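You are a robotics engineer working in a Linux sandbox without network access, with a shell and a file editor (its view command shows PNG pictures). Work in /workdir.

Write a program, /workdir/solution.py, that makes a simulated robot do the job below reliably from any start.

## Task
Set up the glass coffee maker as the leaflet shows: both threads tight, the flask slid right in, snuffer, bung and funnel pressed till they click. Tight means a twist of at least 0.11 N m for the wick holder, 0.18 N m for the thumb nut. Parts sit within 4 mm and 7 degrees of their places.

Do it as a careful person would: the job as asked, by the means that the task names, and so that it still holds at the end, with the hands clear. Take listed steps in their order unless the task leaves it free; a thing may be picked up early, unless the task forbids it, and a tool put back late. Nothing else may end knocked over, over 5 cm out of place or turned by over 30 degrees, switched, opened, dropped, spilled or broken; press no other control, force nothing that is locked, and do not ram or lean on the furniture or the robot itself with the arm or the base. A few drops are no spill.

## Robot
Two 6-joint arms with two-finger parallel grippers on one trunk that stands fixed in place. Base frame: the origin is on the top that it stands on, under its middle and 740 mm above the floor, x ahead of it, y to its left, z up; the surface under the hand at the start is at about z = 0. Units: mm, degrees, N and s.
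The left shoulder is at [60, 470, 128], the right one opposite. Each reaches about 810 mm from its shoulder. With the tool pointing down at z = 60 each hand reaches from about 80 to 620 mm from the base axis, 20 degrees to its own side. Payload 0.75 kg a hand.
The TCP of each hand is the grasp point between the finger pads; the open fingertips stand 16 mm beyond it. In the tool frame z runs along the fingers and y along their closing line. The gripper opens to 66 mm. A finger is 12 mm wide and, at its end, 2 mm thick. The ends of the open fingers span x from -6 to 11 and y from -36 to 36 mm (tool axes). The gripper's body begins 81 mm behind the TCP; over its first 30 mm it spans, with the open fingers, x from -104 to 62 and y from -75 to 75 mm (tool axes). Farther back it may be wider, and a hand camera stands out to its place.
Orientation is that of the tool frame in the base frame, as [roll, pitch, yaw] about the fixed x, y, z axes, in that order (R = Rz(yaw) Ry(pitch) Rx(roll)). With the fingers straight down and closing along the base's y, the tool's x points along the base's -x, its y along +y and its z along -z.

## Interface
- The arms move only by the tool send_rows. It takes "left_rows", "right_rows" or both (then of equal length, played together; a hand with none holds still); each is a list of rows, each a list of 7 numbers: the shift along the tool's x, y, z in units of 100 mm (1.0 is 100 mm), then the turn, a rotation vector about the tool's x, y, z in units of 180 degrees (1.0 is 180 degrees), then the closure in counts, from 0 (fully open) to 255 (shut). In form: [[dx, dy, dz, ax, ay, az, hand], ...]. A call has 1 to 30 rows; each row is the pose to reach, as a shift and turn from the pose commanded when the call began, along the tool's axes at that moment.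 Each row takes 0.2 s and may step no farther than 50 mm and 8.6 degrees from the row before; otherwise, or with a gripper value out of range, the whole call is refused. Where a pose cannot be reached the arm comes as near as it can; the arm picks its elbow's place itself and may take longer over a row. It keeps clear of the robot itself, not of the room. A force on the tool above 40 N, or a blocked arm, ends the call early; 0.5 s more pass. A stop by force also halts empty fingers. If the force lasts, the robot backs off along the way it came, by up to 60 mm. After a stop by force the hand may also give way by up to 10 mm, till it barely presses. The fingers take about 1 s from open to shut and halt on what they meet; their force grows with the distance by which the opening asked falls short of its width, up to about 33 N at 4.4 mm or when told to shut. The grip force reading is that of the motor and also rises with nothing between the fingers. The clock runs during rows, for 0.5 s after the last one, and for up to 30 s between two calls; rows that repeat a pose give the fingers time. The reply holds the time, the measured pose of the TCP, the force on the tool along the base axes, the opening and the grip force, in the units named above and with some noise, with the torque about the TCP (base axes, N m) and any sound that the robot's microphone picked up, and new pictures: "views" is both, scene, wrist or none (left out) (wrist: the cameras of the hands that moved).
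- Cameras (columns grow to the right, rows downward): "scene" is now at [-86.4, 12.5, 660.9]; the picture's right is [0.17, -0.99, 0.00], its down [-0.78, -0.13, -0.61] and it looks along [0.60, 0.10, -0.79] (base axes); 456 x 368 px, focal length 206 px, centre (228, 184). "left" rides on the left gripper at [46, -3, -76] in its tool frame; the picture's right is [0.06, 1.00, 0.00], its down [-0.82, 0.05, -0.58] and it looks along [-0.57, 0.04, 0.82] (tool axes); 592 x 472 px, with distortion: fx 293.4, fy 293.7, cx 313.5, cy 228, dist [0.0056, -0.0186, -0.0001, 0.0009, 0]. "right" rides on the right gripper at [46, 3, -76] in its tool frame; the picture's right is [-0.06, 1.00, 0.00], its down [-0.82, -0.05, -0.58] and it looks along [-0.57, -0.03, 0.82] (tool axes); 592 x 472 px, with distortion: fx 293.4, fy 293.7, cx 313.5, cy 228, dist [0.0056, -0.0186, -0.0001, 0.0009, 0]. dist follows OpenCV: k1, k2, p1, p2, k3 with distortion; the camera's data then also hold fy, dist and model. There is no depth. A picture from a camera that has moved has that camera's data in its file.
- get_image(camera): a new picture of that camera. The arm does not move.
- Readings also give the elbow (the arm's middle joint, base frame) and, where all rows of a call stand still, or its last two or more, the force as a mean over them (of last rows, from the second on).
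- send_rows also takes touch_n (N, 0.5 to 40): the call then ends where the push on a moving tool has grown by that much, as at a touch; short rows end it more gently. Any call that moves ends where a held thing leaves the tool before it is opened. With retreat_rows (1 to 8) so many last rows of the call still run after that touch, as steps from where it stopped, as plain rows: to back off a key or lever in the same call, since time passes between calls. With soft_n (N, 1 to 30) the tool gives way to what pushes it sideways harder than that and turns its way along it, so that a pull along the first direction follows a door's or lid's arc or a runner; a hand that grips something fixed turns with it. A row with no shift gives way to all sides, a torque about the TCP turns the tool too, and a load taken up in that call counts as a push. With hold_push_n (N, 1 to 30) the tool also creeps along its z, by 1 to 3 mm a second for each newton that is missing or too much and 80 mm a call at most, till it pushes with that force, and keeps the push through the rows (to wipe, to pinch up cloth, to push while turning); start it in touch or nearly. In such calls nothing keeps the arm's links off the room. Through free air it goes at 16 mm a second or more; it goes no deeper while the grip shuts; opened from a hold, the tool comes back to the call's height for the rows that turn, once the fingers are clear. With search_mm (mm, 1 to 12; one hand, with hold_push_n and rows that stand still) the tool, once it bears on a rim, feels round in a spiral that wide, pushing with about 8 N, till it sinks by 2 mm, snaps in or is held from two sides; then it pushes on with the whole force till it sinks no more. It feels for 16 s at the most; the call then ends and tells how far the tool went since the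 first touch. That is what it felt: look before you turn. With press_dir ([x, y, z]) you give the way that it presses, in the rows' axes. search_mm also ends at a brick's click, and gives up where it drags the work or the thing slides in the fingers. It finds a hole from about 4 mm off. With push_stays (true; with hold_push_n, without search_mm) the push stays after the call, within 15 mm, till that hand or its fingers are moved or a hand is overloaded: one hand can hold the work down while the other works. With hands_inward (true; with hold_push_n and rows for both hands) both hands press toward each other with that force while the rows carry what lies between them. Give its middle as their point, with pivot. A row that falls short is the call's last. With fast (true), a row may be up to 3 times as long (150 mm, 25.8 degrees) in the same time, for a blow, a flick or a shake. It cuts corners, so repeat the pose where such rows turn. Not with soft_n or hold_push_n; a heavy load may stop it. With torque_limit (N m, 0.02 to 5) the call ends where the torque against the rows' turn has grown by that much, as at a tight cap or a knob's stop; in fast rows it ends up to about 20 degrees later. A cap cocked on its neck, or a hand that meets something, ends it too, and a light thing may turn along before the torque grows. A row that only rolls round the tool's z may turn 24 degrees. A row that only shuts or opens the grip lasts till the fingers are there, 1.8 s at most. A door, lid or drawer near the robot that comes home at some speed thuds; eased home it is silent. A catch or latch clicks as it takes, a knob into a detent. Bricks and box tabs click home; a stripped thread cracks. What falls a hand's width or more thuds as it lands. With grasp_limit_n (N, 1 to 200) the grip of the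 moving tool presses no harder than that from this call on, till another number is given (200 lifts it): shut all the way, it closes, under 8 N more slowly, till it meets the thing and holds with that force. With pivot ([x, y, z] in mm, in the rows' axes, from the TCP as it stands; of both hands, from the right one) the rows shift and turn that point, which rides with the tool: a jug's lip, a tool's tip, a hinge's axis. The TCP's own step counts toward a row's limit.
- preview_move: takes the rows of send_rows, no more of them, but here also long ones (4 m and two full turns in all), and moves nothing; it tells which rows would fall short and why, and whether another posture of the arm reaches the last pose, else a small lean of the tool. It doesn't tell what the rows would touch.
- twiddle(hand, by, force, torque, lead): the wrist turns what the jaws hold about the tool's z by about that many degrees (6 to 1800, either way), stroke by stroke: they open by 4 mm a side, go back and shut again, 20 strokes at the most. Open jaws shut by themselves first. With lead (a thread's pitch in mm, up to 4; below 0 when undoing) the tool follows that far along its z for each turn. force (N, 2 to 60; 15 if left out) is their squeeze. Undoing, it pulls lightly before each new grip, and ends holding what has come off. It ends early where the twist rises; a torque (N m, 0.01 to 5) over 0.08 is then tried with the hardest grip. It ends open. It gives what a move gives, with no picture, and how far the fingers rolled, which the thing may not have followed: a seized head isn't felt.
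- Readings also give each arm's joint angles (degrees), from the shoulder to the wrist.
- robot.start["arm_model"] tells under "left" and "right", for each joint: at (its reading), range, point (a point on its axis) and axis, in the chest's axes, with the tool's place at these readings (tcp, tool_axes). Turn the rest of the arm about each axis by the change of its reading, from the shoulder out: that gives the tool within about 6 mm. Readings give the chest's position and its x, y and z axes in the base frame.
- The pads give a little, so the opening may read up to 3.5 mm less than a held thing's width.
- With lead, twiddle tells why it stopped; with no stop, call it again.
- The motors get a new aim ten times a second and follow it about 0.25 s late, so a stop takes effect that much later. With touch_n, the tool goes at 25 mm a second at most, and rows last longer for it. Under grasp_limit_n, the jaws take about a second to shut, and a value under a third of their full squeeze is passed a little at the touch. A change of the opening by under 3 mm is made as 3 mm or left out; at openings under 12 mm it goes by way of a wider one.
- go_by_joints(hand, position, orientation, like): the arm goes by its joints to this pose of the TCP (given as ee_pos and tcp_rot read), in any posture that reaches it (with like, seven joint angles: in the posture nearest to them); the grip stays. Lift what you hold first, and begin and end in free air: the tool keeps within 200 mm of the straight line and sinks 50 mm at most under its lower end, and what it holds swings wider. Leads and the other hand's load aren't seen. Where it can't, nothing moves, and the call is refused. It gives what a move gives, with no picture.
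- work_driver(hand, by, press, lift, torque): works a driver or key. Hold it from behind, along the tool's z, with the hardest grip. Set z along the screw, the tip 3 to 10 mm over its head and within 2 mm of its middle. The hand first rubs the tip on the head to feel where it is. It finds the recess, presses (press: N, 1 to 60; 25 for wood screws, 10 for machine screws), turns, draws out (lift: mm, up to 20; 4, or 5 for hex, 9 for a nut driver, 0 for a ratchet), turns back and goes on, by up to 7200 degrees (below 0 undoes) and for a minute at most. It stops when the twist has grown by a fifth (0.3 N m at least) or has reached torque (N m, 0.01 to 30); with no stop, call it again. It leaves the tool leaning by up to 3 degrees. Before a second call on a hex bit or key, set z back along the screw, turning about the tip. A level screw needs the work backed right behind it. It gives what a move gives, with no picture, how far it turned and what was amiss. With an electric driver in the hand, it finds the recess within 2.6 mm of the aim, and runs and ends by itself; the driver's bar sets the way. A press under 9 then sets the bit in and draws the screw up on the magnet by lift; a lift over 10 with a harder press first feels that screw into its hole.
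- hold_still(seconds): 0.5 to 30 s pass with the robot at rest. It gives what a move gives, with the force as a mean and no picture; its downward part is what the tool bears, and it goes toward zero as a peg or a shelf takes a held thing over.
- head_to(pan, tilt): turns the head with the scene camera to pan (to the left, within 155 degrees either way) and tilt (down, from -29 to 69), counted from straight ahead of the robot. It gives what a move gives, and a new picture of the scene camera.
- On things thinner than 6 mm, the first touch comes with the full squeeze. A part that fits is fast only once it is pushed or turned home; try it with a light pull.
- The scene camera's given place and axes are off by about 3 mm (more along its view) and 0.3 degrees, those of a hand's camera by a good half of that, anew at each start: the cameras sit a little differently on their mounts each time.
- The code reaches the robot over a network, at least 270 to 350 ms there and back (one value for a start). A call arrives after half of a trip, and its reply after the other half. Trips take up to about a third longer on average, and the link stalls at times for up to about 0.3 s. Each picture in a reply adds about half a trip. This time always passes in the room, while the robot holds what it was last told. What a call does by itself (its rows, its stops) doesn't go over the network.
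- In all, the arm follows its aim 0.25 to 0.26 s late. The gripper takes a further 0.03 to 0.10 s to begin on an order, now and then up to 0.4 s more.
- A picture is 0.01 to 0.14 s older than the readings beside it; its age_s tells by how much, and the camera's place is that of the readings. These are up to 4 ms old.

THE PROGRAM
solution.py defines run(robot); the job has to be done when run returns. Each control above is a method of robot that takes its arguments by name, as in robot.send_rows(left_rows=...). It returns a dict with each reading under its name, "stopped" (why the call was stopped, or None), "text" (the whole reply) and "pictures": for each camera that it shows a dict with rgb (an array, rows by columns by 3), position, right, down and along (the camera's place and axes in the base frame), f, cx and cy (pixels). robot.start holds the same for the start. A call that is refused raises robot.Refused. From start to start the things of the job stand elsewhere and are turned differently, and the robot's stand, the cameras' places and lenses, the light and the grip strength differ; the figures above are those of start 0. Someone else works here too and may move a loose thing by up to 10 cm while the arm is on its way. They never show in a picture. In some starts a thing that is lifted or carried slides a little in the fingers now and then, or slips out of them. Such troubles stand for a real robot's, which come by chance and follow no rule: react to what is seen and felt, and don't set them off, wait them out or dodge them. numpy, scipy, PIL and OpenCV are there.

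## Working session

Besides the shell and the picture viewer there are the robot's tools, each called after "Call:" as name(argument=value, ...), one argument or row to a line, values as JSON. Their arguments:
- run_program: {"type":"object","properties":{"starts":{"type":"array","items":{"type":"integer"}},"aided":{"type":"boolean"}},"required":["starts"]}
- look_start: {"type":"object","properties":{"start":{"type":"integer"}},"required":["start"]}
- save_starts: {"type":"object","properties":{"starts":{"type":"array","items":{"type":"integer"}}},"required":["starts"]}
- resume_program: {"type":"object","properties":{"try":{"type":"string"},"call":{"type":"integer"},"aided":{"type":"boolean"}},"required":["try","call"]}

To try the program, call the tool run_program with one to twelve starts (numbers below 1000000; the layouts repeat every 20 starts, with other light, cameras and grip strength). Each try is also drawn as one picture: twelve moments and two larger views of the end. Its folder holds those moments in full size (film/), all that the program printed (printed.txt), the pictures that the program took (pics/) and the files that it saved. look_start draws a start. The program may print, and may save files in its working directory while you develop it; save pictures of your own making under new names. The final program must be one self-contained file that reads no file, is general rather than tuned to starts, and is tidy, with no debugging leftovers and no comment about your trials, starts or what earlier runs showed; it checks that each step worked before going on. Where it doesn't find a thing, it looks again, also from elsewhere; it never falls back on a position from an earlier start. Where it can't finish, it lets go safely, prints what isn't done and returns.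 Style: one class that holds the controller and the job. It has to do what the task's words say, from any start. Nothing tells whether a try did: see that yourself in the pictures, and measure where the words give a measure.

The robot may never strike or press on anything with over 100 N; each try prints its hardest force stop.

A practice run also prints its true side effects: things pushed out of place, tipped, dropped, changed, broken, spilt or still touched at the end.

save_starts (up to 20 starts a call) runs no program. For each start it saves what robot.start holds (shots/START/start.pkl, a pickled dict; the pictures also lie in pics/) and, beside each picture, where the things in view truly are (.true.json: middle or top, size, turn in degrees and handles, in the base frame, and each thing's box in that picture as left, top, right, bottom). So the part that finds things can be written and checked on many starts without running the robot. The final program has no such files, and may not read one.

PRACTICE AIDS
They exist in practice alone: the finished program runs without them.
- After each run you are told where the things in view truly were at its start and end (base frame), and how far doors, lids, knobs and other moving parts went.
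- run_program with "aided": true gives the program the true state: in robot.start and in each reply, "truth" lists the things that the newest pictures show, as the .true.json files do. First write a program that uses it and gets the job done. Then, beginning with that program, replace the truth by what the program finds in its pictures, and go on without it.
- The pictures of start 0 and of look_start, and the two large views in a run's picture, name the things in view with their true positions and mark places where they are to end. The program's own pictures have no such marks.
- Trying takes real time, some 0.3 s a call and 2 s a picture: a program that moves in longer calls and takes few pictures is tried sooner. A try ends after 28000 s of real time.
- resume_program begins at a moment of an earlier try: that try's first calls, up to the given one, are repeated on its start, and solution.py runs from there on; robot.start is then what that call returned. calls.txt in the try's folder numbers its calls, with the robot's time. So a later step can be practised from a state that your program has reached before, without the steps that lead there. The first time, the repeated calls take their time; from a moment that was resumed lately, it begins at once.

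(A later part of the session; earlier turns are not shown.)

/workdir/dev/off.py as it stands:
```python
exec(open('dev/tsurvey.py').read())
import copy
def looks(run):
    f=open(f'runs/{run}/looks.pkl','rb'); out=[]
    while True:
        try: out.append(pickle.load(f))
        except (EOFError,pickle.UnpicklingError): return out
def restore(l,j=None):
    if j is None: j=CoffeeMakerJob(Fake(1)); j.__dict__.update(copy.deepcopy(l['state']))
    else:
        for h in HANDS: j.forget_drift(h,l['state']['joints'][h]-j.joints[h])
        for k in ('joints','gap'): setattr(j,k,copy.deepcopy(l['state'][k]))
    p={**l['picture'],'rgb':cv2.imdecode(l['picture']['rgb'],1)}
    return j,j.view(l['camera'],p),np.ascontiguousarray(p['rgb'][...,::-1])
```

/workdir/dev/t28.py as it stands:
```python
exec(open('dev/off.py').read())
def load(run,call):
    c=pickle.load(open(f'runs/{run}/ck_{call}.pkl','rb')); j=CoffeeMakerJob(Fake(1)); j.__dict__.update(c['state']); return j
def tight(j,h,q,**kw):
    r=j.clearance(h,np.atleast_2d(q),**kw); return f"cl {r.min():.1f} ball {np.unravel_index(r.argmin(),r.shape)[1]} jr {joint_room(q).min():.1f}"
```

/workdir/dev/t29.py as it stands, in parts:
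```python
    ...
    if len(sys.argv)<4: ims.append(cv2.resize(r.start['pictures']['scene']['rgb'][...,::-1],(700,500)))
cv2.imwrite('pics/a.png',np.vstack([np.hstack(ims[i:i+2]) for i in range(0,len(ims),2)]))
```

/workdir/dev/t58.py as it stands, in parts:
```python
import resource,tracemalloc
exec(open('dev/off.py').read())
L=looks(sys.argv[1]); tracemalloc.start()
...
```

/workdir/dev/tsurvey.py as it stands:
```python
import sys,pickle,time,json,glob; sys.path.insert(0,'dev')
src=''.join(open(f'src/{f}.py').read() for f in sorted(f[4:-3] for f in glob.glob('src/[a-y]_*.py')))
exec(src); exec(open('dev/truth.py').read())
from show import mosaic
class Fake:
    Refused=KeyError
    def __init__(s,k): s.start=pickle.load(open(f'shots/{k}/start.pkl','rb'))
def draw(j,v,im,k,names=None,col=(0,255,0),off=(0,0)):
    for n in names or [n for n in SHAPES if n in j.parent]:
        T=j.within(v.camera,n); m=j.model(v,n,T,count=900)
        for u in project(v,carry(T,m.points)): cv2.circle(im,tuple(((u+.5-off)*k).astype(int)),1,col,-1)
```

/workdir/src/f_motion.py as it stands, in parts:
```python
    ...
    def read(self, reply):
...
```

Call:
run_program(
  starts=[100,102,104,111,112,113,114,115,116,117,118,119],
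  aided=true,
)

```text
start 100: the program ran to its end; ended at 2490 s after 1321 calls; force stops 0; side effects: none; picture: runs/056_start100/film.png
truly, at the start (base frame, mm): coffee maker stand middle [453.0, 55.0, 104.0], turned 81.0 degrees; spirit burner middle [502.0, -86.0, 18.0], turned 71.0 degrees; flask bracket middle [481.0, -243.0, 10.0], turned 75.0 degrees; coffee flask middle [527.0, 266.0, 63.0], turned 58.0 degrees; filter rod middle [384.0, 361.0, 75.0], turned 69.0 degrees; funnel lid middle [590.0, 402.0, 17.0], turned 74.0 degrees; wick holder middle [579.0, -5.0, 14.0], turned 120.0 degrees; snuffer cap middle [588.0, -217.0, 9.0], turned 84.0 degrees; thumb nut middle [452.0, -352.0, 12.0], turned 68.0 degrees; rubber bung middle [569.0, 77.0, 12.0], turned 67.0 degrees; glass funnel middle [355.0, 286.0, 127.0], turned 69.0 degrees; leaflet middle [174.0, -92.0, 133.0], turned 92.0 degrees; funnel holder middle [362.0, 315.0, 65.0], turned 69.0 degrees
truly, at the end (base frame, mm): coffee maker stand middle [453.0, 53.0, 104.0], turned 78.0 degrees; spirit burner middle [456.0, 67.0, 24.0], turned 55.0 degrees; flask bracket middle [451.0, 42.0, 186.0], turned 78.0 degrees; coffee flask middle [456.0, 67.0, 139.0], turned 52.0 degrees; filter rod middle [455.0, 68.0, 249.0], turned 122.0 degrees; funnel lid middle [456.0, 67.0, 328.0], turned -16.0 degrees; wick holder middle [456.0, 67.0, 46.0], turned 124.0 degrees; snuffer cap middle [456.0, 67.0, 56.0], turned -115.0 degrees; thumb nut middle [442.0, -3.0, 207.0], turned 138.0 degrees; rubber bung middle [456.0, 67.0, 201.0], turned 5.0 degrees; glass funnel middle [456.0, 67.0, 209.0], turned 15.0 degrees; funnel holder middle [362.0, 315.0, 65.0], turned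 69.0 degrees
burn@31 wick@102 screw@189 snuf@465 brac@569 thum@617 screw@659 flas@1059 bung@1117 funn@1161 filt@1222 lid@1278 The coffee maker is set up.
end t2490 wall 2287 cpu 354

start 102: the program ran to its end; ended at 1667 s after 803 calls; force stops 0; side effects: none; picture: runs/056_start102/film.png
truly, at the start (base frame, mm): coffee maker stand middle [163.0, -26.0, 104.0], turned 71.0 degrees; spirit burner middle [317.0, -198.0, 18.0], turned 99.0 degrees; flask bracket middle [112.0, -303.0, 10.0], turned 91.0 degrees; coffee flask middle [317.0, 217.0, 63.0], turned 73.0 degrees; filter rod middle [150.0, 244.0, 75.0], turned 61.0 degrees; funnel lid middle [323.0, 324.0, 17.0], turned 84.0 degrees; wick holder middle [244.0, -193.0, 14.0], turned 100.0 degrees; thumb nut middle [290.0, -336.0, 12.0], turned 70.0 degrees; rubber bung middle [328.0, 118.0, 12.0], turned 89.0 degrees; glass funnel middle [111.0, 174.0, 127.0], turned 61.0 degrees; funnel holder middle [122.0, 202.0, 65.0], turned 61.0 degrees
truly, at the end (base frame, mm): coffee maker stand middle [163.0, -26.0, 104.0], turned 71.0 degrees; spirit burner middle [168.0, -11.0, 24.0], turned 35.0 degrees; flask bracket middle [160.0, -37.0, 186.0], turned 70.0 degrees; coffee flask middle [169.0, -13.0, 139.0], turned 82.0 degrees; filter rod middle [170.0, -13.0, 249.0], turned 101.0 degrees; funnel lid middle [168.0, -13.0, 328.0], turned 125.0 degrees; thumb nut middle [144.0, -80.0, 207.0], turned 140.0 degrees; rubber bung middle [169.0, -13.0, 201.0], turned 68.0 degrees; glass funnel middle [169.0, -13.0, 209.0], turned 133.0 degrees
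burn@16 wick@56 screw@101 snuf@209 brac@251 thum@331 screw@367 flas@509 bung@566 funn@614 filt@704 lid@762 The coffee maker is set up.
end t1667 wall 1702 cpu 246

start 104: the program ran to its end; ended at 1928 s after 899 calls; force stops 0; side effects: none; picture: runs/056_start104/film.png
truly, at the start (base frame, mm): coffee maker stand middle [412.0, 68.0, 104.0], turned 62.0 degrees; spirit burner middle [567.0, -149.0, 18.0], turned 89.0 degrees; flask bracket middle [436.0, -238.0, 10.0], turned 120.0 degrees; coffee flask middle [514.0, 257.0, 63.0], turned 84.0 degrees; filter rod middle [343.0, 386.0, 75.0], turned 125.0 degrees; funnel lid middle [530.0, 401.0, 17.0], turned 78.0 degrees; wick holder middle [582.0, -57.0, 14.0], turned 112.0 degrees; snuffer cap middle [577.0, -209.0, 9.0], turned 105.0 degrees; thumb nut middle [442.0, -370.0, 12.0], turned 84.0 degrees; rubber bung middle [586.0, 172.0, 12.0], turned 92.0 degrees; glass funnel middle [389.0, 320.0, 127.0], turned 125.0 degrees; leaflet middle [194.0, 19.0, 133.0], turned 87.0 degrees; funnel holder middle [369.0, 342.0, 65.0], turned 125.0 degrees
truly, at the end (base frame, mm): coffee maker stand middle [411.0, 67.0, 104.0], turned 62.0 degrees; spirit burner middle [418.0, 80.0, 24.0], turned 32.0 degrees; flask bracket middle [405.0, 57.0, 186.0], turned 61.0 degrees; coffee flask middle [418.0, 79.0, 139.0], turned 95.0 degrees; filter rod middle [418.0, 78.0, 249.0], turned 164.0 degrees; funnel lid middle [418.0, 80.0, 328.0], turned 109.0 degrees; wick holder middle [418.0, 80.0, 46.0], turned 35.0 degrees; thumb nut middle [384.0, 16.0, 207.0], turned 46.0 degrees; rubber bung middle [418.0, 79.0, 201.0], turned 30.0 degrees; glass funnel middle [418.0, 79.0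, 209.0], turned 151.0 degrees; funnel holder middle [370.0, 341.0, 65.0], turned 125.0 degrees
burn@36 wick@105 screw@148 snuf@238 brac@290 thum@341 screw@379 flas@641 bung@692 funn@738 filt@804 lid@858 The coffee maker is set up.
end t1928 wall 1855 cpu 254

start 111: the program ran to its end; ended at 1126 s after 481 calls; force stops 1, the hardest at 41 N; side effects: none; picture: runs/056_start111/film.png
truly, at the start (base frame, mm): coffee maker stand middle [150.0, -14.0, 104.0], turned 68.0 degrees; spirit burner middle [344.0, -192.0, 18.0], turned 89.0 degrees; flask bracket middle [228.0, -227.0, 10.0], turned 90.0 degrees; coffee flask middle [237.0, 208.0, 63.0], turned 114.0 degrees; filter rod middle [21.0, 271.0, 75.0], turned 122.0 degrees; funnel lid middle [177.0, 331.0, 17.0], turned 96.0 degrees; wick holder middle [347.0, -103.0, 14.0], turned 100.0 degrees; snuffer cap middle [366.0, -291.0, 9.0], turned 75.0 degrees; thumb nut middle [363.0, -340.0, 12.0], turned 57.0 degrees; rubber bung middle [331.0, 33.0, 12.0], turned 104.0 degrees; glass funnel middle [64.0, 203.0, 127.0], turned 122.0 degrees
truly, at the end (base frame, mm): coffee maker stand middle [149.0, -14.0, 104.0], turned 67.0 degrees; spirit burner middle [155.0, 0.0, 24.0], turned -12.0 degrees; flask bracket middle [145.0, -25.0, 186.0], turned 67.0 degrees; coffee flask middle [105.0, 86.0, 35.0], turned 123.0 degrees; filter rod middle [21.0, 271.0, 75.0], turned 122.0 degrees; funnel lid middle [177.0, 331.0, 17.0], turned 96.0 degrees; wick holder middle [155.0, 0.0, 46.0], turned 180.0 degrees; snuffer cap middle [155.0, 0.0, 56.0], turned 114.0 degrees; thumb nut middle [128.0, -67.0, 207.0], turned 20.0 degrees; rubber bung middle [331.0, 33.0, 12.0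], turned 104.0 degrees; glass funnel middle [64.0, 203.0, 127.0], turned 122.0 degrees
burn@15 wick@56 screw@102 snuf@177 brac@223 thum@275 [320] screw (thumb nut): the left arm was stopped: stopped in row 8 (left hand): the force on the tool passed its limit at 41 N (the readings are from after the stop); the commanded pose is now the measured one
screw@316 [469] install (flask): the flask is not where it was
[477] install (flask): no clear way for the left arm
[477] install (flask): no clear way for the left arm
[478] install (flask): no clear way for the left arm
[478] install (flask): no clear way for the left arm
[479] install (flask): no clear way for the left arm
[480] install (flask): no clear way for the left arm
[480] install (flask): no clear way for the left arm
[480] install (flask): no clear way for the left arm
[480] install (flask): no clear way for the left arm
[480] install (flask): no clear way for the left arm
[480] install (flask): no clear way for the left arm
flas@465 Not done: install (flask), push_in (flask), install (bung), install (funnel), install (filter rod), install (lid)
end t1126 wall 1090 cpu 158

start 112: the program ran to its end; ended at 1619 s after 740 calls; force stops 0; side effects: none; picture: runs/056_start112/film.png
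truly, at the start (base frame, mm): coffee maker stand middle [192.0, -45.0, 104.0], turned 84.0 degrees; spirit burner middle [332.0, -189.0, 18.0], turned 120.0 degrees; flask bracket middle [133.0, -276.0, 10.0], turned 105.0 degrees; coffee flask middle [349.0, 192.0, 63.0], turned 82.0 degrees; filter rod middle [177.0, 205.0, 75.0], turned 53.0 degrees; funnel lid middle [307.0, 334.0, 17.0], turned 59.0 degrees; wick holder middle [228.0, -232.0, 14.0], turned 117.0 degrees; snuffer cap middle [218.0, -187.0, 9.0], turned 90.0 degrees; thumb nut middle [277.0, -396.0, 12.0], turned 102.0 degrees; rubber bung middle [288.0, 92.0, 12.0], turned 60.0 degrees; glass funnel middle [129.0, 141.0, 127.0], turned 53.0 degrees; funnel holder middle [143.0, 168.0, 65.0], turned 53.0 degrees
truly, at the end (base frame, mm): coffee maker stand middle [192.0, -45.0, 104.0], turned 83.0 degrees; spirit burner middle [193.0, -29.0, 24.0], turned 167.0 degrees; flask bracket middle [191.0, -56.0, 186.0], turned 83.0 degrees; coffee flask middle [193.0, -31.0, 139.0], turned 106.0 degrees; filter rod middle [193.0, -30.0, 249.0], turned 118.0 degrees; funnel lid middle [194.0, -30.0, 328.0], turned 91.0 degrees; thumb nut middle [185.0, -101.0, 207.0], turned 97.0 degrees; rubber bung middle [193.0, -31.0, 201.0], turned 154.0 degrees; glass funnel middle [193.0, -31.0, 209.0], turned 104.0 degrees
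burn@21 wick@60 screw@99 snuf@180 brac@224 thum@277 screw@318 flas@464 bung@525 funn@570 filt@636 push_in@693 lid@703 The coffee maker is set up.
end t1619 wall 1680 cpu 247

start 113: the program ran to its end; ended at 1761 s after 806 calls; force stops 0; side effects: none; picture: runs/056_start113/film.png
truly, at the start (base frame, mm): coffee maker stand middle [145.0, 32.0, 104.0], turned 71.0 degrees; spirit burner middle [251.0, -133.0, 18.0], turned 102.0 degrees; flask bracket middle [239.0, -300.0, 10.0], turned 64.0 degrees; coffee flask middle [186.0, 222.0, 63.0], turned 79.0 degrees; filter rod middle [39.0, 309.0, 75.0], turned 78.0 degrees; funnel lid middle [305.0, 333.0, 17.0], turned 93.0 degrees; wick holder middle [361.0, -90.0, 14.0], turned 128.0 degrees; snuffer cap middle [346.0, -184.0, 9.0], turned 110.0 degrees; thumb nut middle [186.0, -432.0, 12.0], turned 98.0 degrees; rubber bung middle [281.0, 133.0, 12.0], turned 72.0 degrees; glass funnel middle [22.0, 231.0, 127.0], turned 78.0 degrees
truly, at the end (base frame, mm): coffee maker stand middle [145.0, 31.0, 104.0], turned 71.0 degrees; spirit burner middle [149.0, 45.0, 24.0], turned -95.0 degrees; flask bracket middle [141.0, 20.0, 186.0], turned 71.0 degrees; coffee flask middle [149.0, 45.0, 139.0], turned -46.0 degrees; filter rod middle [150.0, 45.0, 249.0], turned -4.0 degrees; funnel lid middle [150.0, 45.0, 328.0], turned -64.0 degrees; thumb nut middle [127.0, -23.0, 207.0], turned -50.0 degrees; rubber bung middle [149.0, 45.0, 201.0], turned -135.0 degrees; glass funnel middle [149.0, 45.0, 209.0], turned -157.0 degrees
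[21] install (burner): the burner is not where it was
burn@19 wick@75 screw@116 [230] install (snuffer): the snuffer and its place do not show together
snuf@204 brac@267 thum@319 screw@361 [520] install (flask): the left arm was stopped: stopped in row 5 (left hand): the held thing left the tool; the commanded pose is now the measured one
[521] install (flask): the flask slipped out of the fingers
flas@506 bung@587 funn@638 filt@706 lid@762 The coffee maker is set up.
end t1761 wall 1732 cpu 265

start 114: the program ran to its end; ended at 1820 s after 901 calls; force stops 0; side effects: none; picture: runs/056_start114/film.png
truly, at the start (base frame, mm): coffee maker stand middle [212.0, 1.0, 104.0], turned 69.0 degrees; spirit burner middle [279.0, -258.0, 18.0], turned 83.0 degrees; flask bracket middle [201.0, -305.0, 10.0], turned 92.0 degrees; coffee flask middle [238.0, 160.0, 63.0], turned 97.0 degrees; filter rod middle [17.0, 233.0, 75.0], turned 109.0 degrees; funnel lid middle [270.0, 288.0, 17.0], turned 60.0 degrees; wick holder middle [217.0, -180.0, 14.0], turned 73.0 degrees; snuffer cap middle [286.0, -169.0, 9.0], turned 69.0 degrees; thumb nut middle [303.0, -349.0, 12.0], turned 79.0 degrees; rubber bung middle [356.0, 39.0, 12.0], turned 88.0 degrees; glass funnel middle [43.0, 157.0, 127.0], turned 109.0 degrees
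truly, at the end (base frame, mm): coffee maker stand middle [211.0, -2.0, 104.0], turned 70.0 degrees; spirit burner middle [216.0, 13.0, 24.0], turned 50.0 degrees; flask bracket middle [208.0, -13.0, 186.0], turned 69.0 degrees; coffee flask middle [217.0, 11.0, 139.0], turned 109.0 degrees; filter rod middle [217.0, 11.0, 249.0], turned -151.0 degrees; funnel lid middle [217.0, 11.0, 328.0], turned 119.0 degrees; wick holder middle [216.0, 13.0, 46.0], turned -111.0 degrees; thumb nut middle [191.0, -55.0, 207.0], turned -154.0 degrees; rubber bung middle [217.0, 11.0, 201.0], turned 133.0 degrees; glass funnel middle [217.0, 11.0, 209.0], turned -149.0 degrees
burn@15 wick@64 screw@107 snuf@267 brac@315 thum@366 screw@406 flas@556 bung@614 funn@660 filt@784 lid@842 The coffee maker is set up.
end t1820 wall 1758 cpu 250

start 115: the program ran to its end; ended at 1702 s after 783 calls; force stops 0; side effects: none; picture: runs/056_start115/film.png
truly, at the start (base frame, mm): coffee maker stand middle [125.0, -93.0, 104.0], turned 94.0 degrees; spirit burner middle [265.0, -264.0, 18.0], turned 73.0 degrees; flask bracket middle [126.0, -290.0, 10.0], turned 78.0 degrees; coffee flask middle [137.0, 58.0, 63.0], turned 94.0 degrees; filter rod middle [41.0, 259.0, 75.0], turned 101.0 degrees; funnel lid middle [250.0, 297.0, 17.0], turned 61.0 degrees; wick holder middle [273.0, -193.0, 14.0], turned 126.0 degrees; snuffer cap middle [286.0, -353.0, 9.0], turned 97.0 degrees; thumb nut middle [256.0, -441.0, 12.0], turned 123.0 degrees; rubber bung middle [295.0, -24.0, 12.0], turned 127.0 degrees; glass funnel middle [56.0, 180.0, 127.0], turned 101.0 degrees
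truly, at the end (base frame, mm): coffee maker stand middle [125.0, -93.0, 104.0], turned 93.0 degrees; spirit burner middle [124.0, -77.0, 24.0], turned 5.0 degrees; flask bracket middle [126.0, -104.0, 186.0], turned 92.0 degrees; coffee flask middle [125.0, -78.0, 139.0], turned -145.0 degrees; filter rod middle [126.0, -78.0, 249.0], turned -166.0 degrees; funnel lid middle [126.0, -78.0, 328.0], turned -67.0 degrees; thumb nut middle [129.0, -150.0, 207.0], turned 145.0 degrees; rubber bung middle [125.0, -78.0, 201.0], turned -104.0 degrees; glass funnel middle [125.0, -78.0, 209.0], turned -165.0 degrees
[21] install (burner): the burner is not where it was
burn@19 wick@67 screw@119 snuf@214 brac@263 thum@315 screw@357 flas@505 bung@563 funn@608 filt@678 lid@737 The coffee maker is set up.
end t1702 wall 1677 cpu 214

start 116: the program ran to its end; ended at 1581 s after 758 calls; force stops 0; side effects: none; picture: runs/056_start116/film.png
truly, at the start (base frame, mm): coffee maker stand middle [205.0, -32.0, 104.0], turned 96.0 degrees; spirit burner middle [303.0, -201.0, 18.0], turned 97.0 degrees; flask bracket middle [194.0, -228.0, 10.0], turned 59.0 degrees; coffee flask middle [234.0, 165.0, 63.0], turned 91.0 degrees; filter rod middle [100.0, 320.0, 75.0], turned 71.0 degrees; funnel lid middle [276.0, 276.0, 17.0], turned 119.0 degrees; wick holder middle [354.0, -16.0, 14.0], turned 115.0 degrees; snuffer cap middle [283.0, -264.0, 9.0], turned 99.0 degrees; thumb nut middle [387.0, -332.0, 12.0], turned 91.0 degrees; rubber bung middle [359.0, 143.0, 12.0], turned 73.0 degrees; glass funnel middle [74.0, 244.0, 127.0], turned 71.0 degrees; funnel holder middle [80.0, 274.0, 65.0], turned 71.0 degrees
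truly, at the end (base frame, mm): coffee maker stand middle [206.0, -32.0, 104.0], turned 96.0 degrees; spirit burner middle [204.0, -17.0, 24.0], turned 123.0 degrees; flask bracket middle [208.0, -43.0, 186.0], turned 95.0 degrees; coffee flask middle [205.0, -18.0, 139.0], turned 141.0 degrees; filter rod middle [205.0, -18.0, 249.0], turned 155.0 degrees; funnel lid middle [205.0, -17.0, 328.0], turned 4.0 degrees; wick holder middle [204.0, -17.0, 46.0], turned -59.0 degrees; thumb nut middle [212.0, -89.0, 207.0], turned -162.0 degrees; rubber bung middle [205.0, -18.0, 201.0], turned 90.0 degrees; glass funnel middle [205.0, -18.0, 209.0], turned 165.0 degrees
burn@15 wick@62 screw@103 snuf@186 brac@233 thum@286 screw@328 [474] install (flask): the flask is not where it was
flas@470 bung@534 [595] install (funnel): the funnel does not show between the fingers
funn@579 filt@659 lid@718 The coffee maker is set up.
end t1581 wall 1481 cpu 217

start 117: the program ran to its end; ended at 1586 s after 754 calls; force stops 0; side effects: none; picture: runs/056_start117/film.png
truly, at the start (base frame, mm): coffee maker stand middle [205.0, -12.0, 104.0], turned -130.0 degrees; spirit burner middle [-26.0, 125.0, 18.0], turned -89.0 degrees; flask bracket middle [151.0, 172.0, 10.0], turned -62.0 degrees; coffee flask middle [112.0, -210.0, 63.0], turned -106.0 degrees; filter rod middle [278.0, -371.0, 75.0], turned -123.0 degrees; funnel lid middle [9.0, -322.0, 17.0], turned -107.0 degrees; wick holder middle [44.0, 101.0, 14.0], turned -114.0 degrees; snuffer cap middle [15.0, 208.0, 9.0], turned -71.0 degrees; thumb nut middle [110.0, 301.0, 12.0], turned -63.0 degrees; rubber bung middle [49.0, -94.0, 12.0], turned -108.0 degrees; glass funnel middle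 [321.0, -304.0, 127.0], turned -123.0 degrees; leaflet middle [499.0, 55.0, 133.0], turned -98.0 degrees; funnel holder middle [308.0, -331.0, 65.0], turned -123.0 degrees
truly, at the end (base frame, mm): coffee maker stand middle [206.0, -10.0, 104.0], turned -129.0 degrees; spirit burner middle [197.0, -22.0, 24.0], turned -125.0 degrees; flask bracket middle [214.0, -2.0, 186.0], turned -129.0 degrees; coffee flask middle [198.0, -22.0, 139.0], turned 3.0 degrees; filter rod middle [197.0, -22.0, 249.0], turned -41.0 degrees; funnel lid middle [198.0, -21.0, 328.0], turned 32.0 degrees; wick holder middle [197.0, -22.0, 46.0], turned -151.0 degrees; thumb nut middle [242.0, 34.0, 207.0], turned -25.0 degrees; rubber bung middle [198.0, -22.0, 201.0], turned -156.0 degrees; glass funnel middle [198.0, -22.0, 209.0], turned -10.0 degrees; funnel holder middle [309.0, -332.0, 65.0], turned -123.0 degrees
burn@19 wick@58 screw@100 snuf@186 brac@233 thum@283 screw@324 flas@463 bung@524 funn@573 [649] install (filter rod): the filter rod is not where it was
filt@645 [714] install (lid): the right arm was stopped: out of reach
lid@707 The coffee maker is set up.
end t1586 wall 1566 cpu 208

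start 118: the program ran to its end; ended at 1969 s after 867 calls; force stops 0; side effects: none; picture: runs/056_start118/film.png
truly, at the start (base frame, mm): coffee maker stand middle [166.0, -20.0, 104.0], turned 110.0 degrees; spirit burner middle [371.0, -196.0, 18.0], turned 89.0 degrees; flask bracket middle [194.0, -303.0, 10.0], turned 107.0 degrees; coffee flask middle [345.0, 201.0, 63.0], turned 105.0 degrees; filter rod middle [97.0, 255.0, 75.0], turned 59.0 degrees; funnel lid middle [300.0, 319.0, 17.0], turned 119.0 degrees; wick holder middle [303.0, -113.0, 14.0], turned 99.0 degrees; snuffer cap middle [354.0, -319.0, 9.0], turned 117.0 degrees; thumb nut middle [233.0, -414.0, 12.0], turned 126.0 degrees; rubber bung middle [317.0, 12.0, 12.0], turned 65.0 degrees; glass funnel middle [56.0, 186.0, 127.0], turned 59.0 degrees
truly, at the end (base frame, mm): coffee maker stand middle [166.0, -20.0, 104.0], turned 110.0 degrees; spirit burner middle [161.0, -6.0, 24.0], turned 70.0 degrees; flask bracket middle [170.0, -30.0, 186.0], turned 108.0 degrees; coffee flask middle [163.0, -6.0, 139.0], turned -7.0 degrees; filter rod middle [163.0, -6.0, 249.0], turned 90.0 degrees; funnel lid middle [164.0, -6.0, 328.0], turned -17.0 degrees; thumb nut middle [185.0, -74.0, 207.0], turned -95.0 degrees; rubber bung middle [163.0, -6.0, 201.0], turned 54.0 degrees; glass funnel middle [163.0, -6.0, 209.0], turned 95.0 degrees
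burn@15 wick@54 screw@103 snuf@205 brac@253 [322] install (thumb nut): the thumb nut slipped out of the fingers
[344] install (thumb nut): the thumb nut slipped out of the fingers
thum@307 screw@423 flas@571 [636] install (bung): the bung is not where it was
bung@631 funn@691 [783] install (filter rod): the filter rod does not show between the fingers
filt@769 lid@826 The coffee maker is set up.
end t1968 wall 1831 cpu 293

start 119: the program ran to its end; ended at 9597 s after 2231 calls; force stops 0; side effects: none; picture: runs/056_start119/film.png
truly, at the start (base frame, mm): coffee maker stand middle [151.0, -50.0, 104.0], turned 72.0 degrees; spirit burner middle [259.0, -195.0, 18.0], turned 115.0 degrees; flask bracket middle [59.0, -242.0, 10.0], turned 59.0 degrees; coffee flask middle [265.0, 195.0, 63.0], turned 66.0 degrees; filter rod middle [35.0, 252.0, 75.0], turned 67.0 degrees; funnel lid middle [182.0, 334.0, 17.0], turned 98.0 degrees; wick holder middle [287.0, -87.0, 14.0], turned 100.0 degrees; snuffer cap middle [162.0, -279.0, 9.0], turned 126.0 degrees; thumb nut middle [164.0, -360.0, 12.0], turned 89.0 degrees; rubber bung middle [276.0, 89.0, 12.0], turned 91.0 degrees; glass funnel middle [3.0, 178.0, 127.0], turned 67.0 degrees
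truly, at the end (base frame, mm): coffee maker stand middle [151.0, -50.0, 104.0], turned 72.0 degrees; spirit burner middle [156.0, -35.0, 24.0], turned -152.0 degrees; flask bracket middle [148.0, -61.0, 186.0], turned 71.0 degrees; coffee flask middle [572.0, 383.0, -704.0], turned -109.0 degrees; filter rod middle [35.0, 252.0, 75.0], turned 67.0 degrees; funnel lid middle [181.0, 337.0, 17.0], turned 98.0 degrees; wick holder middle [156.0, -35.0, 46.0], turned 26.0 degrees; snuffer cap middle [156.0, -35.0, 56.0], turned -169.0 degrees; thumb nut middle [134.0, -104.0, 207.0], turned 17.0 degrees; rubber bung middle [299.0, 61.0, 12.0], turned 87.0 degrees; glass funnel middle [3.0, 178.0, 127.0], turned 67.0 degrees
[35] install (burner): the right arm was stopped: stopped in row 6 (right hand): the held thing left the tool; the commanded pose is now the measured one
[36] install (burner): the burner slipped out of the fingers
[57] install (burner): the right arm was stopped: stopped in row 6 (right hand): the held thing left the tool; the commanded pose is now the measured one
[58] install (burner): the burner slipped out of the fingers
burn@23 wick@111 screw@155 snuf@249 brac@298 thum@351 screw@392 [560] install (flask): the flask slipped out of the fingers
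[789] install (flask): the flask is nowhere to be seen
[933] install (flask): the flask is nowhere to be seen
[1075] install (flask): the flask is nowhere to be seen
[1224] install (flask): the flask is nowhere to be seen
[1358] install (flask): the flask is nowhere to be seen
[1502] install (flask): the flask is nowhere to be seen
[1644] install (flask): the flask is nowhere to be seen
[1782] install (flask): the flask is nowhere to be seen
[1928] install (flask): the flask is nowhere to be seen
[2076] install (flask): the flask is nowhere to be seen
[2229] install (flask): the flask is nowhere to be seen
flas@544 Not done: install (flask), push_in (flask), install (bung), install (funnel), install (filter rod), install (lid)
end t9597 wall 7088 cpu 2664
```

```bash
cd /workdir; W=200 ./lg 056_start119 543 566 "lost|misfit|stand|brack|thumb|wick|snuf|burner|funnel|filter|lid|bung"
```

```text
543 t1243 withdraw/grip l n1 p[150. 24.7 23.7] F[ 0.1 0.4 -1.9] T[ 0. 0.03 -0.06] g15.0
544 t1245 withdraw/glide l n8 p[152.4 38.4 52.8] F[-1. 1.5 -1.1] T[-0.05 -0.07 0.05] g15.0
=== install flask call 544 t1245 wall 1198 cpu 159
545 t1251 pick/go_over/park r n22 p[ 379.9 -413.8 407.5] F[ 1.2 -0.6 3.2] T[ 0.02 -0.03 -0.05] g38.4
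 went right chart[ 10. 330. 280. 0. 0. 20.] cost 0 cpu 0.1
546 t1252 fetch/pick/go_over/grip l n1 p[153.2 38. 53.6] F[-0.7 0.6 -0.7] T[-0.04 0.02 -0.04] g66.0
547 t1258 fetch/pick/go_over l n22 p[264.3 203.1 197.1] F[ 0.5 -0.1 -0.5] T[ 0.03 0.06 -0.03] g66.0
 went left chart[-52. 336. 72. -23. -0. 10.] cost 36 cpu 0.3
548 LOOK 101 left fetch/pick/confirm
 flask ok n400 fit0.61 ev30 chi4 d272 mv[-0.5 -1.7 1.4 -0.3 0.3 -0. ] err[ 2.4 2.1 -0.6] tilt 0.1/0
549 t1263 fetch/pick/glide l n11 p[263.2 198.4 147.7] F[-0.9 0.6 -0.6] T[ 0. -0.04 0.03] g66.0
550 LOOK 102 left fetch/pick/confirm
 flask ok n400 fit0.63 ev30 chi3 d223 mv[ 0.3 -0.3 0.9 0. 0.1 -0. ] err[ 2.5 1.9 -0.5] tilt 0.1/0
551 t1265 fetch/pick/feed/inch l n2 p[266.5 198.6 145.1] F[-0.2 -1. 1.4] T[0.02 0.04 0.04] g66.0
552 t1267 fetch/pick/feed/inch l n2 p[266.4 197.7 141.7] F[0.6 0.3 2.3] T[ 0.06 0.03 -0.03] g66.0
553 t1268 fetch/pick/feed/inch l n2 p[266.1 197. 138.7] F[ 0.8 -1. 1.5] T[0.05 0.03 0.02] g66.0
554 t1269 fetch/pick/feed/inch l n2 p[266.4 196.9 135. ] F[ 0. -0.8 2.2] T[ 0.08 -0.03 0.04] g66.0
555 t1270 fetch/pick/feed/inch l n2 p[266.9 196.4 131.2] F[-1.2 -0.3 1.1] T[0.08 0.04 0.03] g66.0
556 t1272 fetch/pick/feed/inch l n2 p[266.2 196.4 127.3] F[ 0.2 -1.2 2.9] T[ 0.07 -0.01 0.03] g66.0
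557 t1274 fetch/pick/shut_on/grip l n1 p[265.8 196.4 126.6] F[ 0.2 -0.5 6.8] T[ 0.08 0.26 -0.04] g51.0
558 t1277 fetch/pick/glide l n10 p[265.8 195.8 166.2] F[ 2.5 -1.7 -1.9] T[-0.06 0. 0.01] g51.0
559 LOOK 103 left fetch/pick/check_load
 flask ok n377 fit0.60 ev30 chi0 d202 mv[ 0.1 0.6 0.5 0.2 -0. -0. ] err[ 3.3 1.7 -0.2] tilt 0.2/0
560 t1282 install/fetch l n17 p[222.8 96.8 189.6] F[-0.6 -0.4 -0.6] T[ 0.09 0.03 -0.02] g0.0 
 ~ stopped in row 8 (left hand): the held thing left the tool; the commanded pose is now the measured one
!!! the flask slipped out of the fingers ['step', 'install', 'fetch', 'go_to_best', 'go_to_best', 'follow', 'drive', 'send', 'send', 'mind_load']
=== install flask call 560 t1282 wall 1227 cpu 163
561 t1287 seek/haunts/park l n22 p[385.9 410.9 404.7] F[0.6 1.1 0.4] T[-0.02 0.05 0.02] g0.0
 went left chart[-10. 330. 280. 0. 0. 20.] cost 0 cpu 0.1
562 LOOK 104 scene install/seek/haunts
563 t1294 install/seek/overlook/grip l n1 p[386.9 410.5 404.9] F[ 3.2 -0.3 2.7] T[ 0.03 -0.08 -0.04] g66.0
564 t1301 seek/overlook/peer l n29 p[253. 128. 287.5] F[-0.2 -0.4 -1.2] T[ 0.01 -0.03 0.01] g66.0
 went left chart[-60. 389. 164. -75. 0. -5.] cost 6 cpu 0.0
565 LOOK 105 left seek/overlook/peer
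566 t1314 seek/overlook/peer l n30 p[ 66.2 93. 281.9] F[ 0.2 5. -4.1] T[-0.06 -0.01 -0.11] g66.0
```

```bash
cd /workdir; W=200 ./lg 056_start111 312 326 "lost|misfit|brack|wick|snuf|burner|funnel|filter|lid|bung"; W=200 ./lg 056_start111 462 482 "misfit|stand|brack|thumb|wick|snuf|burner|funnel|filter|lid|bung"
```

```text
312 t656 install/glide r n9 p[131.7 -71.4 260. ] F[-0.4 0.8 0.7] T[-0.08 0.05 -0.01] g38.5
313 LOOK 70 right <module>/install
 stand ok n358 fit0.67 ev38 chi1 d358 mv[-0.2 0.1 1.3 -0. 0. -0.1] err[ 1.7 -0.1 -1. ] tilt 0.1/0 yaw 0.2
 flask ok n289 fit0.62 ev33 chi1 d486 mv[ 0.3 1.7 -0.8 0.2 0.1 0. ] err[-0.6 2.7 -0.5] tilt 0.1/0
 thumb nut ok n145 fit0.73 ev37 chi2 d147 mv[ 0.5 0.4 -2.7 -0.6 -0.3 -0. ] err[ 1.6 -0.4 -0.3] tilt 0.8/0
314 LOOK 71 left <module>/install
 thumb nut ok n212 fit0.71 ev20 chi3 d154 mv[-2.7 -0.8 1.2 0.8 0.1 -0.1] err[ 1.4 -0.7 0.8] tilt 0.2/0
 stand ok n88 fit0.74 ev20 chi2 d237 mv[-1.1 0.6 -0.8 0.3 0.5 0. ] err[ 2.1 -0.3 -1. ] tilt 0.1/0 yaw 0.1
315 t665 install/park l n30 p[386.6 407.8 407.7] F[-2.2 1.3 -5.1] T[-0.02 -0.04 -0.07] g66.0
316 t667 install/park l n5 p[385.7 412.5 409.2] F[-2.2 -0.4 -3.5] T[ 0.05 -0.11 0.02] g66.0
 went left chart[-10. 330. 280. 0. 0. 20.] cost 0 cpu 0.0
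=== screw thumb nut call 316 t667 wall 674 cpu 97
317 t670 screw/hold_stand/grip l n1 p[385.8 412.1 409.6] F[-0.1 0. -1.4] T[ 0.05 -0.07 -0.02] g0.0
318 t677 screw/hold_stand l n29 p[172.5 33.2 93.7] F[-1.6 -1.6 25.7] T[ 2.01 -0.42 0.13] g0.0
 went left chart[-74. 437. -59. -58. -0. 50.] cost 9 cpu 0.1
319 LOOK 72 left <module>/screw/hold_stand
 stand ok n152 fit0.70 ev16 chi1 d174 mv[-0.9 0.3 0.4 0. 0.2 0.2] err[ 1.9 -0.4 -1. ] tilt 0.1/0 yaw 0.2
 stand NO n146 fit0.43 ev14 chi45 d173 mv[ 0. -2.1 -0.1 -1.1 0.1 -2.2] err[ 1.6 -0.3 -1. ] tilt 0.1/0 yaw 0.1
320 t681 screw/hold_stand/glide l n23 p[172.9 29.2 96.3] F[-1. 0.7 0.8] T[ 0.09 -0.09 0.06] g0.0 
 ~ stops so far: 1, the hardest at 41 N 
 ~ stopped in row 8 (left hand): the force on the tool passed its limit at 41 N (the readings are from after the stop); the commanded pose is now the measured one
!!! the left arm was stopped: stopped in row 8 (left hand): the force on the tool passed its limit at 41 N (the readings are from after the stop); the commanded pose is now the measured one ['step', '
=== screw thumb nut call 320 t681 wall 687 cpu 99
321 t688 screw/park l n27 p[347.5 299.5 407.4] F[-0.9 -0.1 -1.2] T[-0.04 -0.02 0.01] g0.0 
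 ~ stops so far: 1, the hardest at 41 N
 went left chart[-30. 330. 280. 0. 0. 20.] cost 2 cpu 0.0
322 t696 screw/hold_stand l n30 p[172.2 50.9 61.5] F[-2.9 3. 1. ] T[-0.03 0.01 0.1 ] g0.0 
 ~ stops so far: 1, the hardest at 41 N
323 t697 screw/hold_stand l n3 p[172.4 50.7 61.5] F[ 0.3 1.3 -0.3] T[ 0. -0.05 0.04] g0.0 
 ~ stops so far: 1, the hardest at 41 N
 went left chart[-74. 437. -59. -58. -0. 50.] cost 9 cpu 0.4
324 LOOK 73 left <module>/screw/hold_stand
 stand ok n208 fit0.64 ev21 chi2 d168 mv[-0.5 -1.1 -0.3 0. 0. 0.2] err[ 1.6 -0.4 -1. ] tilt 0.1/0 yaw 0.1
325 t702 screw/hold_stand/glide l n15 p[172.6 50.3 22.1] F[-0.7 1.4 1. ] T[-0.07 -0.02 0.02] g0.0 
 ~ stops so far: 1, the hardest at 41 N
326 t704 screw/hold_stand/press l n4 p[172.9 50.5 22.1] F[ 0.8 -0.2 10.9] T[-0.11 0.17 -0.02] g0.0 
 ~ stops so far: 1, the hardest at 41 N
462 LOOK 85 right <module>/screw
463 t1038 withdraw/press l n4 p[179.4 53. 22.7] F[ 0.8 -2.4 0.7] T[0.03 0. 0. ] g0.0 
 ~ stops so far: 1, the hardest at 41 N
464 t1039 withdraw/grip l n1 p[179.1 53. 23. ] F[ 0.9 -1.1 0.2] T[-0.04 0.06 0.03] g15.1 
 ~ stops so far: 1, the hardest at 41 N
465 t1042 withdraw/glide l n9 p[188.9 61.9 52. ] F[-0.5 0.4 -0.6] T[ 0. -0.03 0.06] g15.1 
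 ~ stops so far: 1, the hardest at 41 N
=== install flask call 465 t1042 wall 1000 cpu 119
466 t1048 pick/go_over/park r n24 p[ 381.6 -413.6 407.3] F[-0.9 -0.2 -0.1] T[-0.03 0. -0.04] g38.5 
 ~ stops so far: 1, the hardest at 41 N
 went right chart[ 10. 330. 280. 0. 0. 20.] cost 0 cpu 0.0
467 t1050 fetch/pick/go_over/grip l n1 p[188.4 62. 52.5] F[-0.8 1.1 0. ] T[-0.02 0. 0.12] g65.8 
 ~ stops so far: 1, the hardest at 41 N
468 t1056 fetch/pick/go_over l n28 p[233.5 210.4 199.5] F[ 0.1 -0.1 -0.4] T[-0.03 -0.06 0. ] g65.8 
 ~ stops so far: 1, the hardest at 41 N
 went left chart[-56. 307. 72. 11. -0. 10.] cost 35 cpu 0.2
469 LOOK 86 left fetch/pick/confirm
 flask NO n400 fit0.03 ev-18 chi0 d276 mv[ 0.3 -0.1 0.5 -0.2 -0.1 -0. ] err[131.5 124.5 27.5] tilt 0.1/99
 lost ['flask'] found []
!!! the flask is not where it was ['step', 'install', 'fetch', 'pick', 'confirm']
=== install flask call 469 t1056 wall 1010 cpu 121
470 t1063 seek/haunts/park l n19 p[388.5 410.5 410.3] F[1. 0.8 0.2] T[ 0.05 0. -0.04] g65.8 
 ~ stops so far: 1, the hardest at 41 N
 went left chart[-10. 330. 280. 0. 0. 20.] cost 0 cpu 0.0
471 LOOK 87 scene install/seek/haunts
 lost ['flask'] found []
472 t1073 seek/overlook/peer l n19 p[213.3 291.9 273.9] F[-0.3 1.1 0.3] T[-0.06 -0.02 -0.06] g65.8 
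 ~ stops so far: 1, the hardest at 41 N
 went left chart[-49. 231. 147. -26. 0. 5.] cost 4 cpu 0.0
473 LOOK 88 left seek/overlook/peer
 lost ['flask'] found []
474 t1085 seek/overlook/peer l n20 p[201.8 138.4 273.4] F[ 1.3 -3. 1.4] T[ 0.04 -0.02 0.01] g65.8 
 ~ stops so far: 1, the hardest at 41 N
 went left chart[-67. 353. 147. -83. 0. 5.] cost 3 cpu 0.0
475 LOOK 89 left seek/overlook/peer
 flask ok n400 fit0.60 ev27 chi0 d321 mv[ 0.7 0.3 -0.1 0.1 -0.7 0. ] err[2.4 0.8 1.3] tilt 98.4/99
 lost ['flask'] found ['flask']
476 t1095 seek/overlook/peer l n11 p[157.6 125.3 174.3] F[ 0.7 -1.7 0.2] T[ 0.01 -0.01 0.02] g65.8 
 ~ stops so far: 1, the hardest at 41 N
 went left chart[-74. 352. 50. -61. 0. 5.] cost 2 cpu 0.0
477 LOOK 90 left seek/overlook/peer
 flask ok n398 fit0.58 ev25 chi0 d214 mv[ 0.2 -0.1 -0.1 -0.1 -0.4 -0. ] err[2.2 0.9 1.2] tilt 98.6/99
 lost ['flask'] found ['flask']
!!! no clear way for the left arm ['step', 'install', 'fetch', 'pick', 'go_over', 'go_to_best', 'go_to_best']
=== install flask call 477 t1095 wall 1063 cpu 148
!!! no clear way for the left arm ['step', 'install', 'fetch', 'pick', 'go_over', 'go_to_best', 'go_to_best']
=== install flask call 477 t1095 wall 1064 cpu 149
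478 t1108 fetch/pick/go_over/grip l n1 p[157.5 125.1 174.5] F[ 1.5 -1.6 0.3] T[0.06 0.02 0. ] g62.7 
 ~ stops so far: 1, the hardest at 41 N
!!! no clear way for the left arm ['step', 'install', 'fetch', 'pick', 'go_over', 'go_to_best', 'go_to_best']
=== install flask call 478 t1108 wall 1070 cpu 149
!!! no clear way for the left arm ['step', 'install', 'fetch', 'pick', 'go_over', 'go_to_best', 'go_to_best']
=== install flask call 478 t1108 wall 1071 cpu 151
479 t1111 fetch/pick/go_over/grip l n1 p[157.7 125.8 174.5] F[ 0.4 0.4 -0.4] T[-0.08 0.01 -0.05] g65.8 
 ~ stops so far: 1, the hardest at 41 N
!!! no clear way for the left arm ['step', 'install', 'fetch', 'pick', 'go_over', 'go_to_best', 'go_to_best']
=== install flask call 479 t1111 wall 1074 cpu 152
480 t1114 fetch/pick/go_over/grip l n1 p[156.9 126.1 174.7] F[ 0.1 -0.1 -0.1] T[-0.07 0.03 -0.02] g62.7 
 ~ stops so far: 1, the hardest at 41 N
!!! no clear way for the left arm ['step', 'install', 'fetch', 'pick', 'go_over', 'go_to_best', 'go_to_best']
=== install flask call 480 t1114 wall 1078 cpu 153
!!! no clear way for the left arm ['step', 'install', 'fetch', 'pick', 'go_over', 'go_to_best', 'go_to_best']
=== install flask call 480 t1114 wall 1081 cpu 154
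!!! no clear way for the left arm ['step', 'install', 'fetch', 'pick', 'go_over', 'go_to_best', 'go_to_best']
=== install flask call 480 t1114 wall 1082 cpu 155
!!! no clear way for the left arm ['step', 'install', 'fetch', 'pick', 'go_over', 'go_to_best', 'go_to_best']
=== install flask call 480 t1114 wall 1083 cpu 156
!!! no clear way for the left arm ['step', 'install', 'fetch', 'pick', 'go_over', 'go_to_best', 'go_to_best']
=== install flask call 480 t1114 wall 1084 cpu 157
!!! no clear way for the left arm ['step', 'install', 'fetch', 'pick', 'go_over', 'go_to_best', 'go_to_best']
=== retire left call 480 t1114 wall 1086 cpu 158
481 t1126 retire/park l n28 p[390.5 410.9 409. ] F[ 4.9 -0.5 4.5] T[0.04 0.09 0.05] g62.7 
 ~ stops so far: 1, the hardest at 41 N
 went left chart[-10. 330. 280. 0. 0. 20.] cost 0 cpu 0.1
=== retire right call 481 t1126 wall 1090 cpu 158
```

View /workdir/runs/056_start111/film.png

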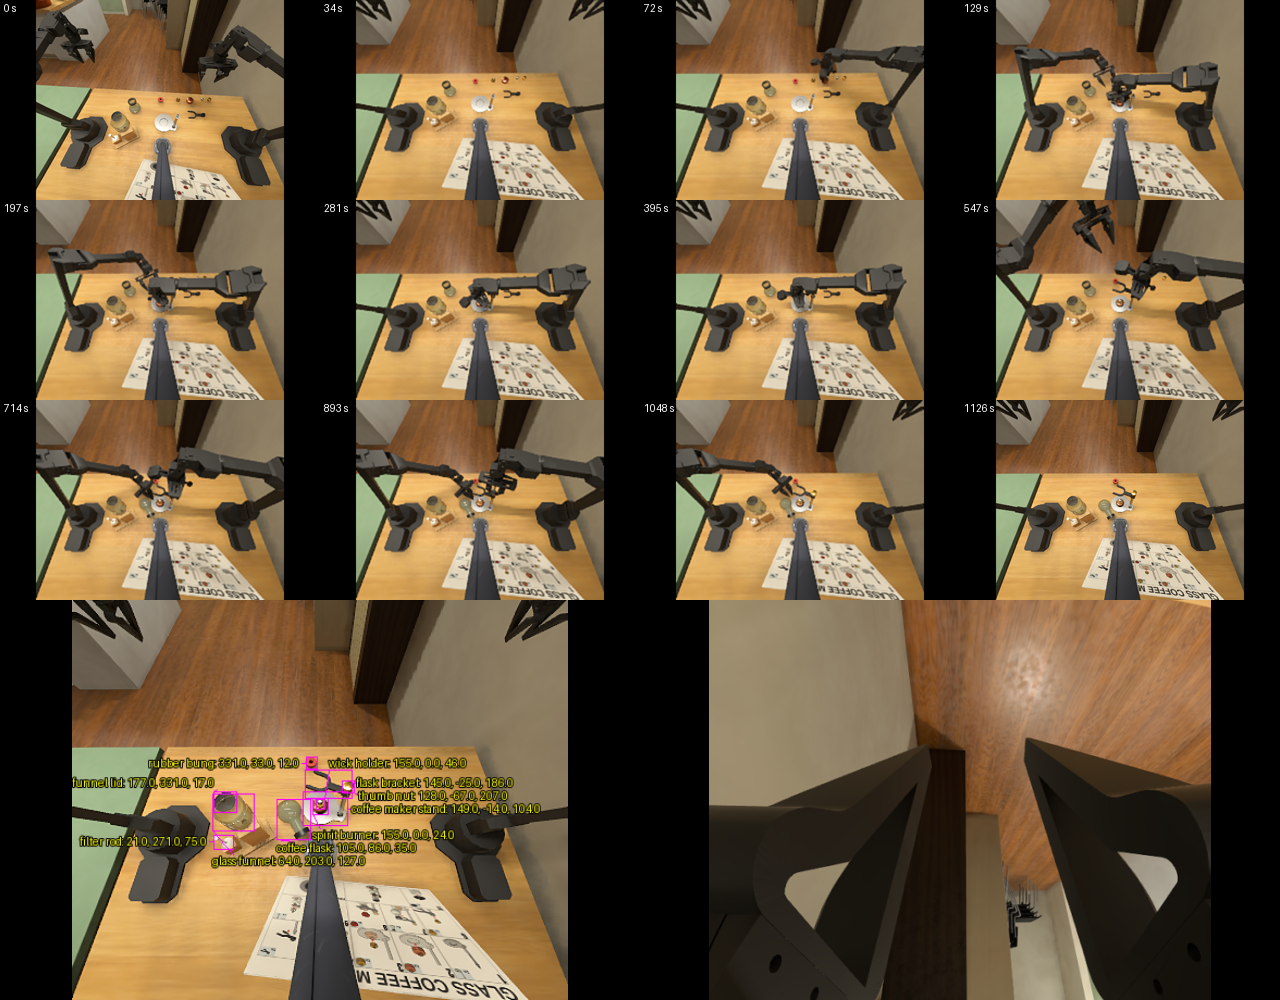

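```bash
cd /workdir; cat > dev/t60.py <<'E'
exec(open('dev/off.py').read())
L=looks(sys.argv[1]); a,b=int(sys.argv[3]),int(sys.argv[4]); ims=[]
for l in L:
    if a<=l['call']<=b:
        t=[t for t in l['truth'] or [] if sys.argv[2] in t['name'] and 'brack' not in t['name']]
        print(l['call'],l['camera'],[(x['centre'],x['tilt']) for x in t])
        im=cv2.imdecode(l['picture']['rgb'],1)[...,::-1]; im=cv2.resize(im if l['camera']=='scene' else im[::-1,::-1],(444,354)); cv2.putText(im,str(l['call']),(5,20),0,.7,(0,255,255),2); ims.append(im)
ims=ims[:9]
while len(ims)%3: ims.append(ims[0]*0)
cv2.imwrite('pics/a.png',np.vstack([np.hstack(ims[i:i+3]) for i in range(0,len(ims),3)]))
E
python3 dev/t60.py 056_start111 flask 300 335; cat dev/t42.py; python3 dev/t42.py 056_start111 477 flask
```

```text
300 left [([237.0, 208.0, 63.0], 0)]
309 right [([237.0, 208.0, 63.0], 0)]
310 left [([237.0, 208.0, 63.0], 0)]
313 right [([237.0, 208.0, 63.0], 0)]
314 left [([237.0, 208.0, 63.0], 0)]
319 left [([196.0, 119.0, 65.0], 24)]
324 left [([119.0, 76.0, 36.0], 99)]
330 right [([115.0, 83.0, 36.0], 99)]
exec(open('dev/t28.py').read())
j=load(sys.argv[1],int(sys.argv[2])); name=eval(sys.argv[3]); j.daring=int(sys.argv[4]) if len(sys.argv)>4 else 0
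print({n:j.pose(n)[:3,3].round().tolist() for n in THINGS}); print(j.leaflet.round(2), j.table.round())
kinds=grasps_of(name,4 if j.daring else 15); tilts=np.concatenate([[k.tilt]*len(k.poses) for k in kinds]); poses=off_table(j.pose(name)@np.vstack([k.poses for k in kinds]))
for h in HANDS:
    p=j.pickings(h,name,poses); f=j.fittings(h,name,kinds); print(h,'here',chart(j.shoulder[h],j.pose(h)).round(),tight(j,h,j.joints[h]))
    for t in sorted(set(tilts)):
        m=np.flatnonzero(tilts==t); b=m[p[m].argmin()]
        if p[b]<np.inf or f[b]<np.inf: print('  tilt',t,'pick',p[b].round(),(p[m]<np.inf).sum(),'fit',f[b].round(),chart(j.shoulder[h],poses[b]).round(), tight(j,h,j.solve(h,backed(poses[b],70))))Traceback (most recent call last):
  File "/workdir/dev/t42.py", line 2, in <module>
    j=load(sys.argv[1],int(sys.argv[2])); name=eval(sys.argv[3]); j.daring=int(sys.argv[4]) if len(sys.argv)>4 else 0
                                               ~~~~^^^^^^^^^^^^^
  File "<string>", line 1, in <module>
NameError: name 'flask' is not defined
```

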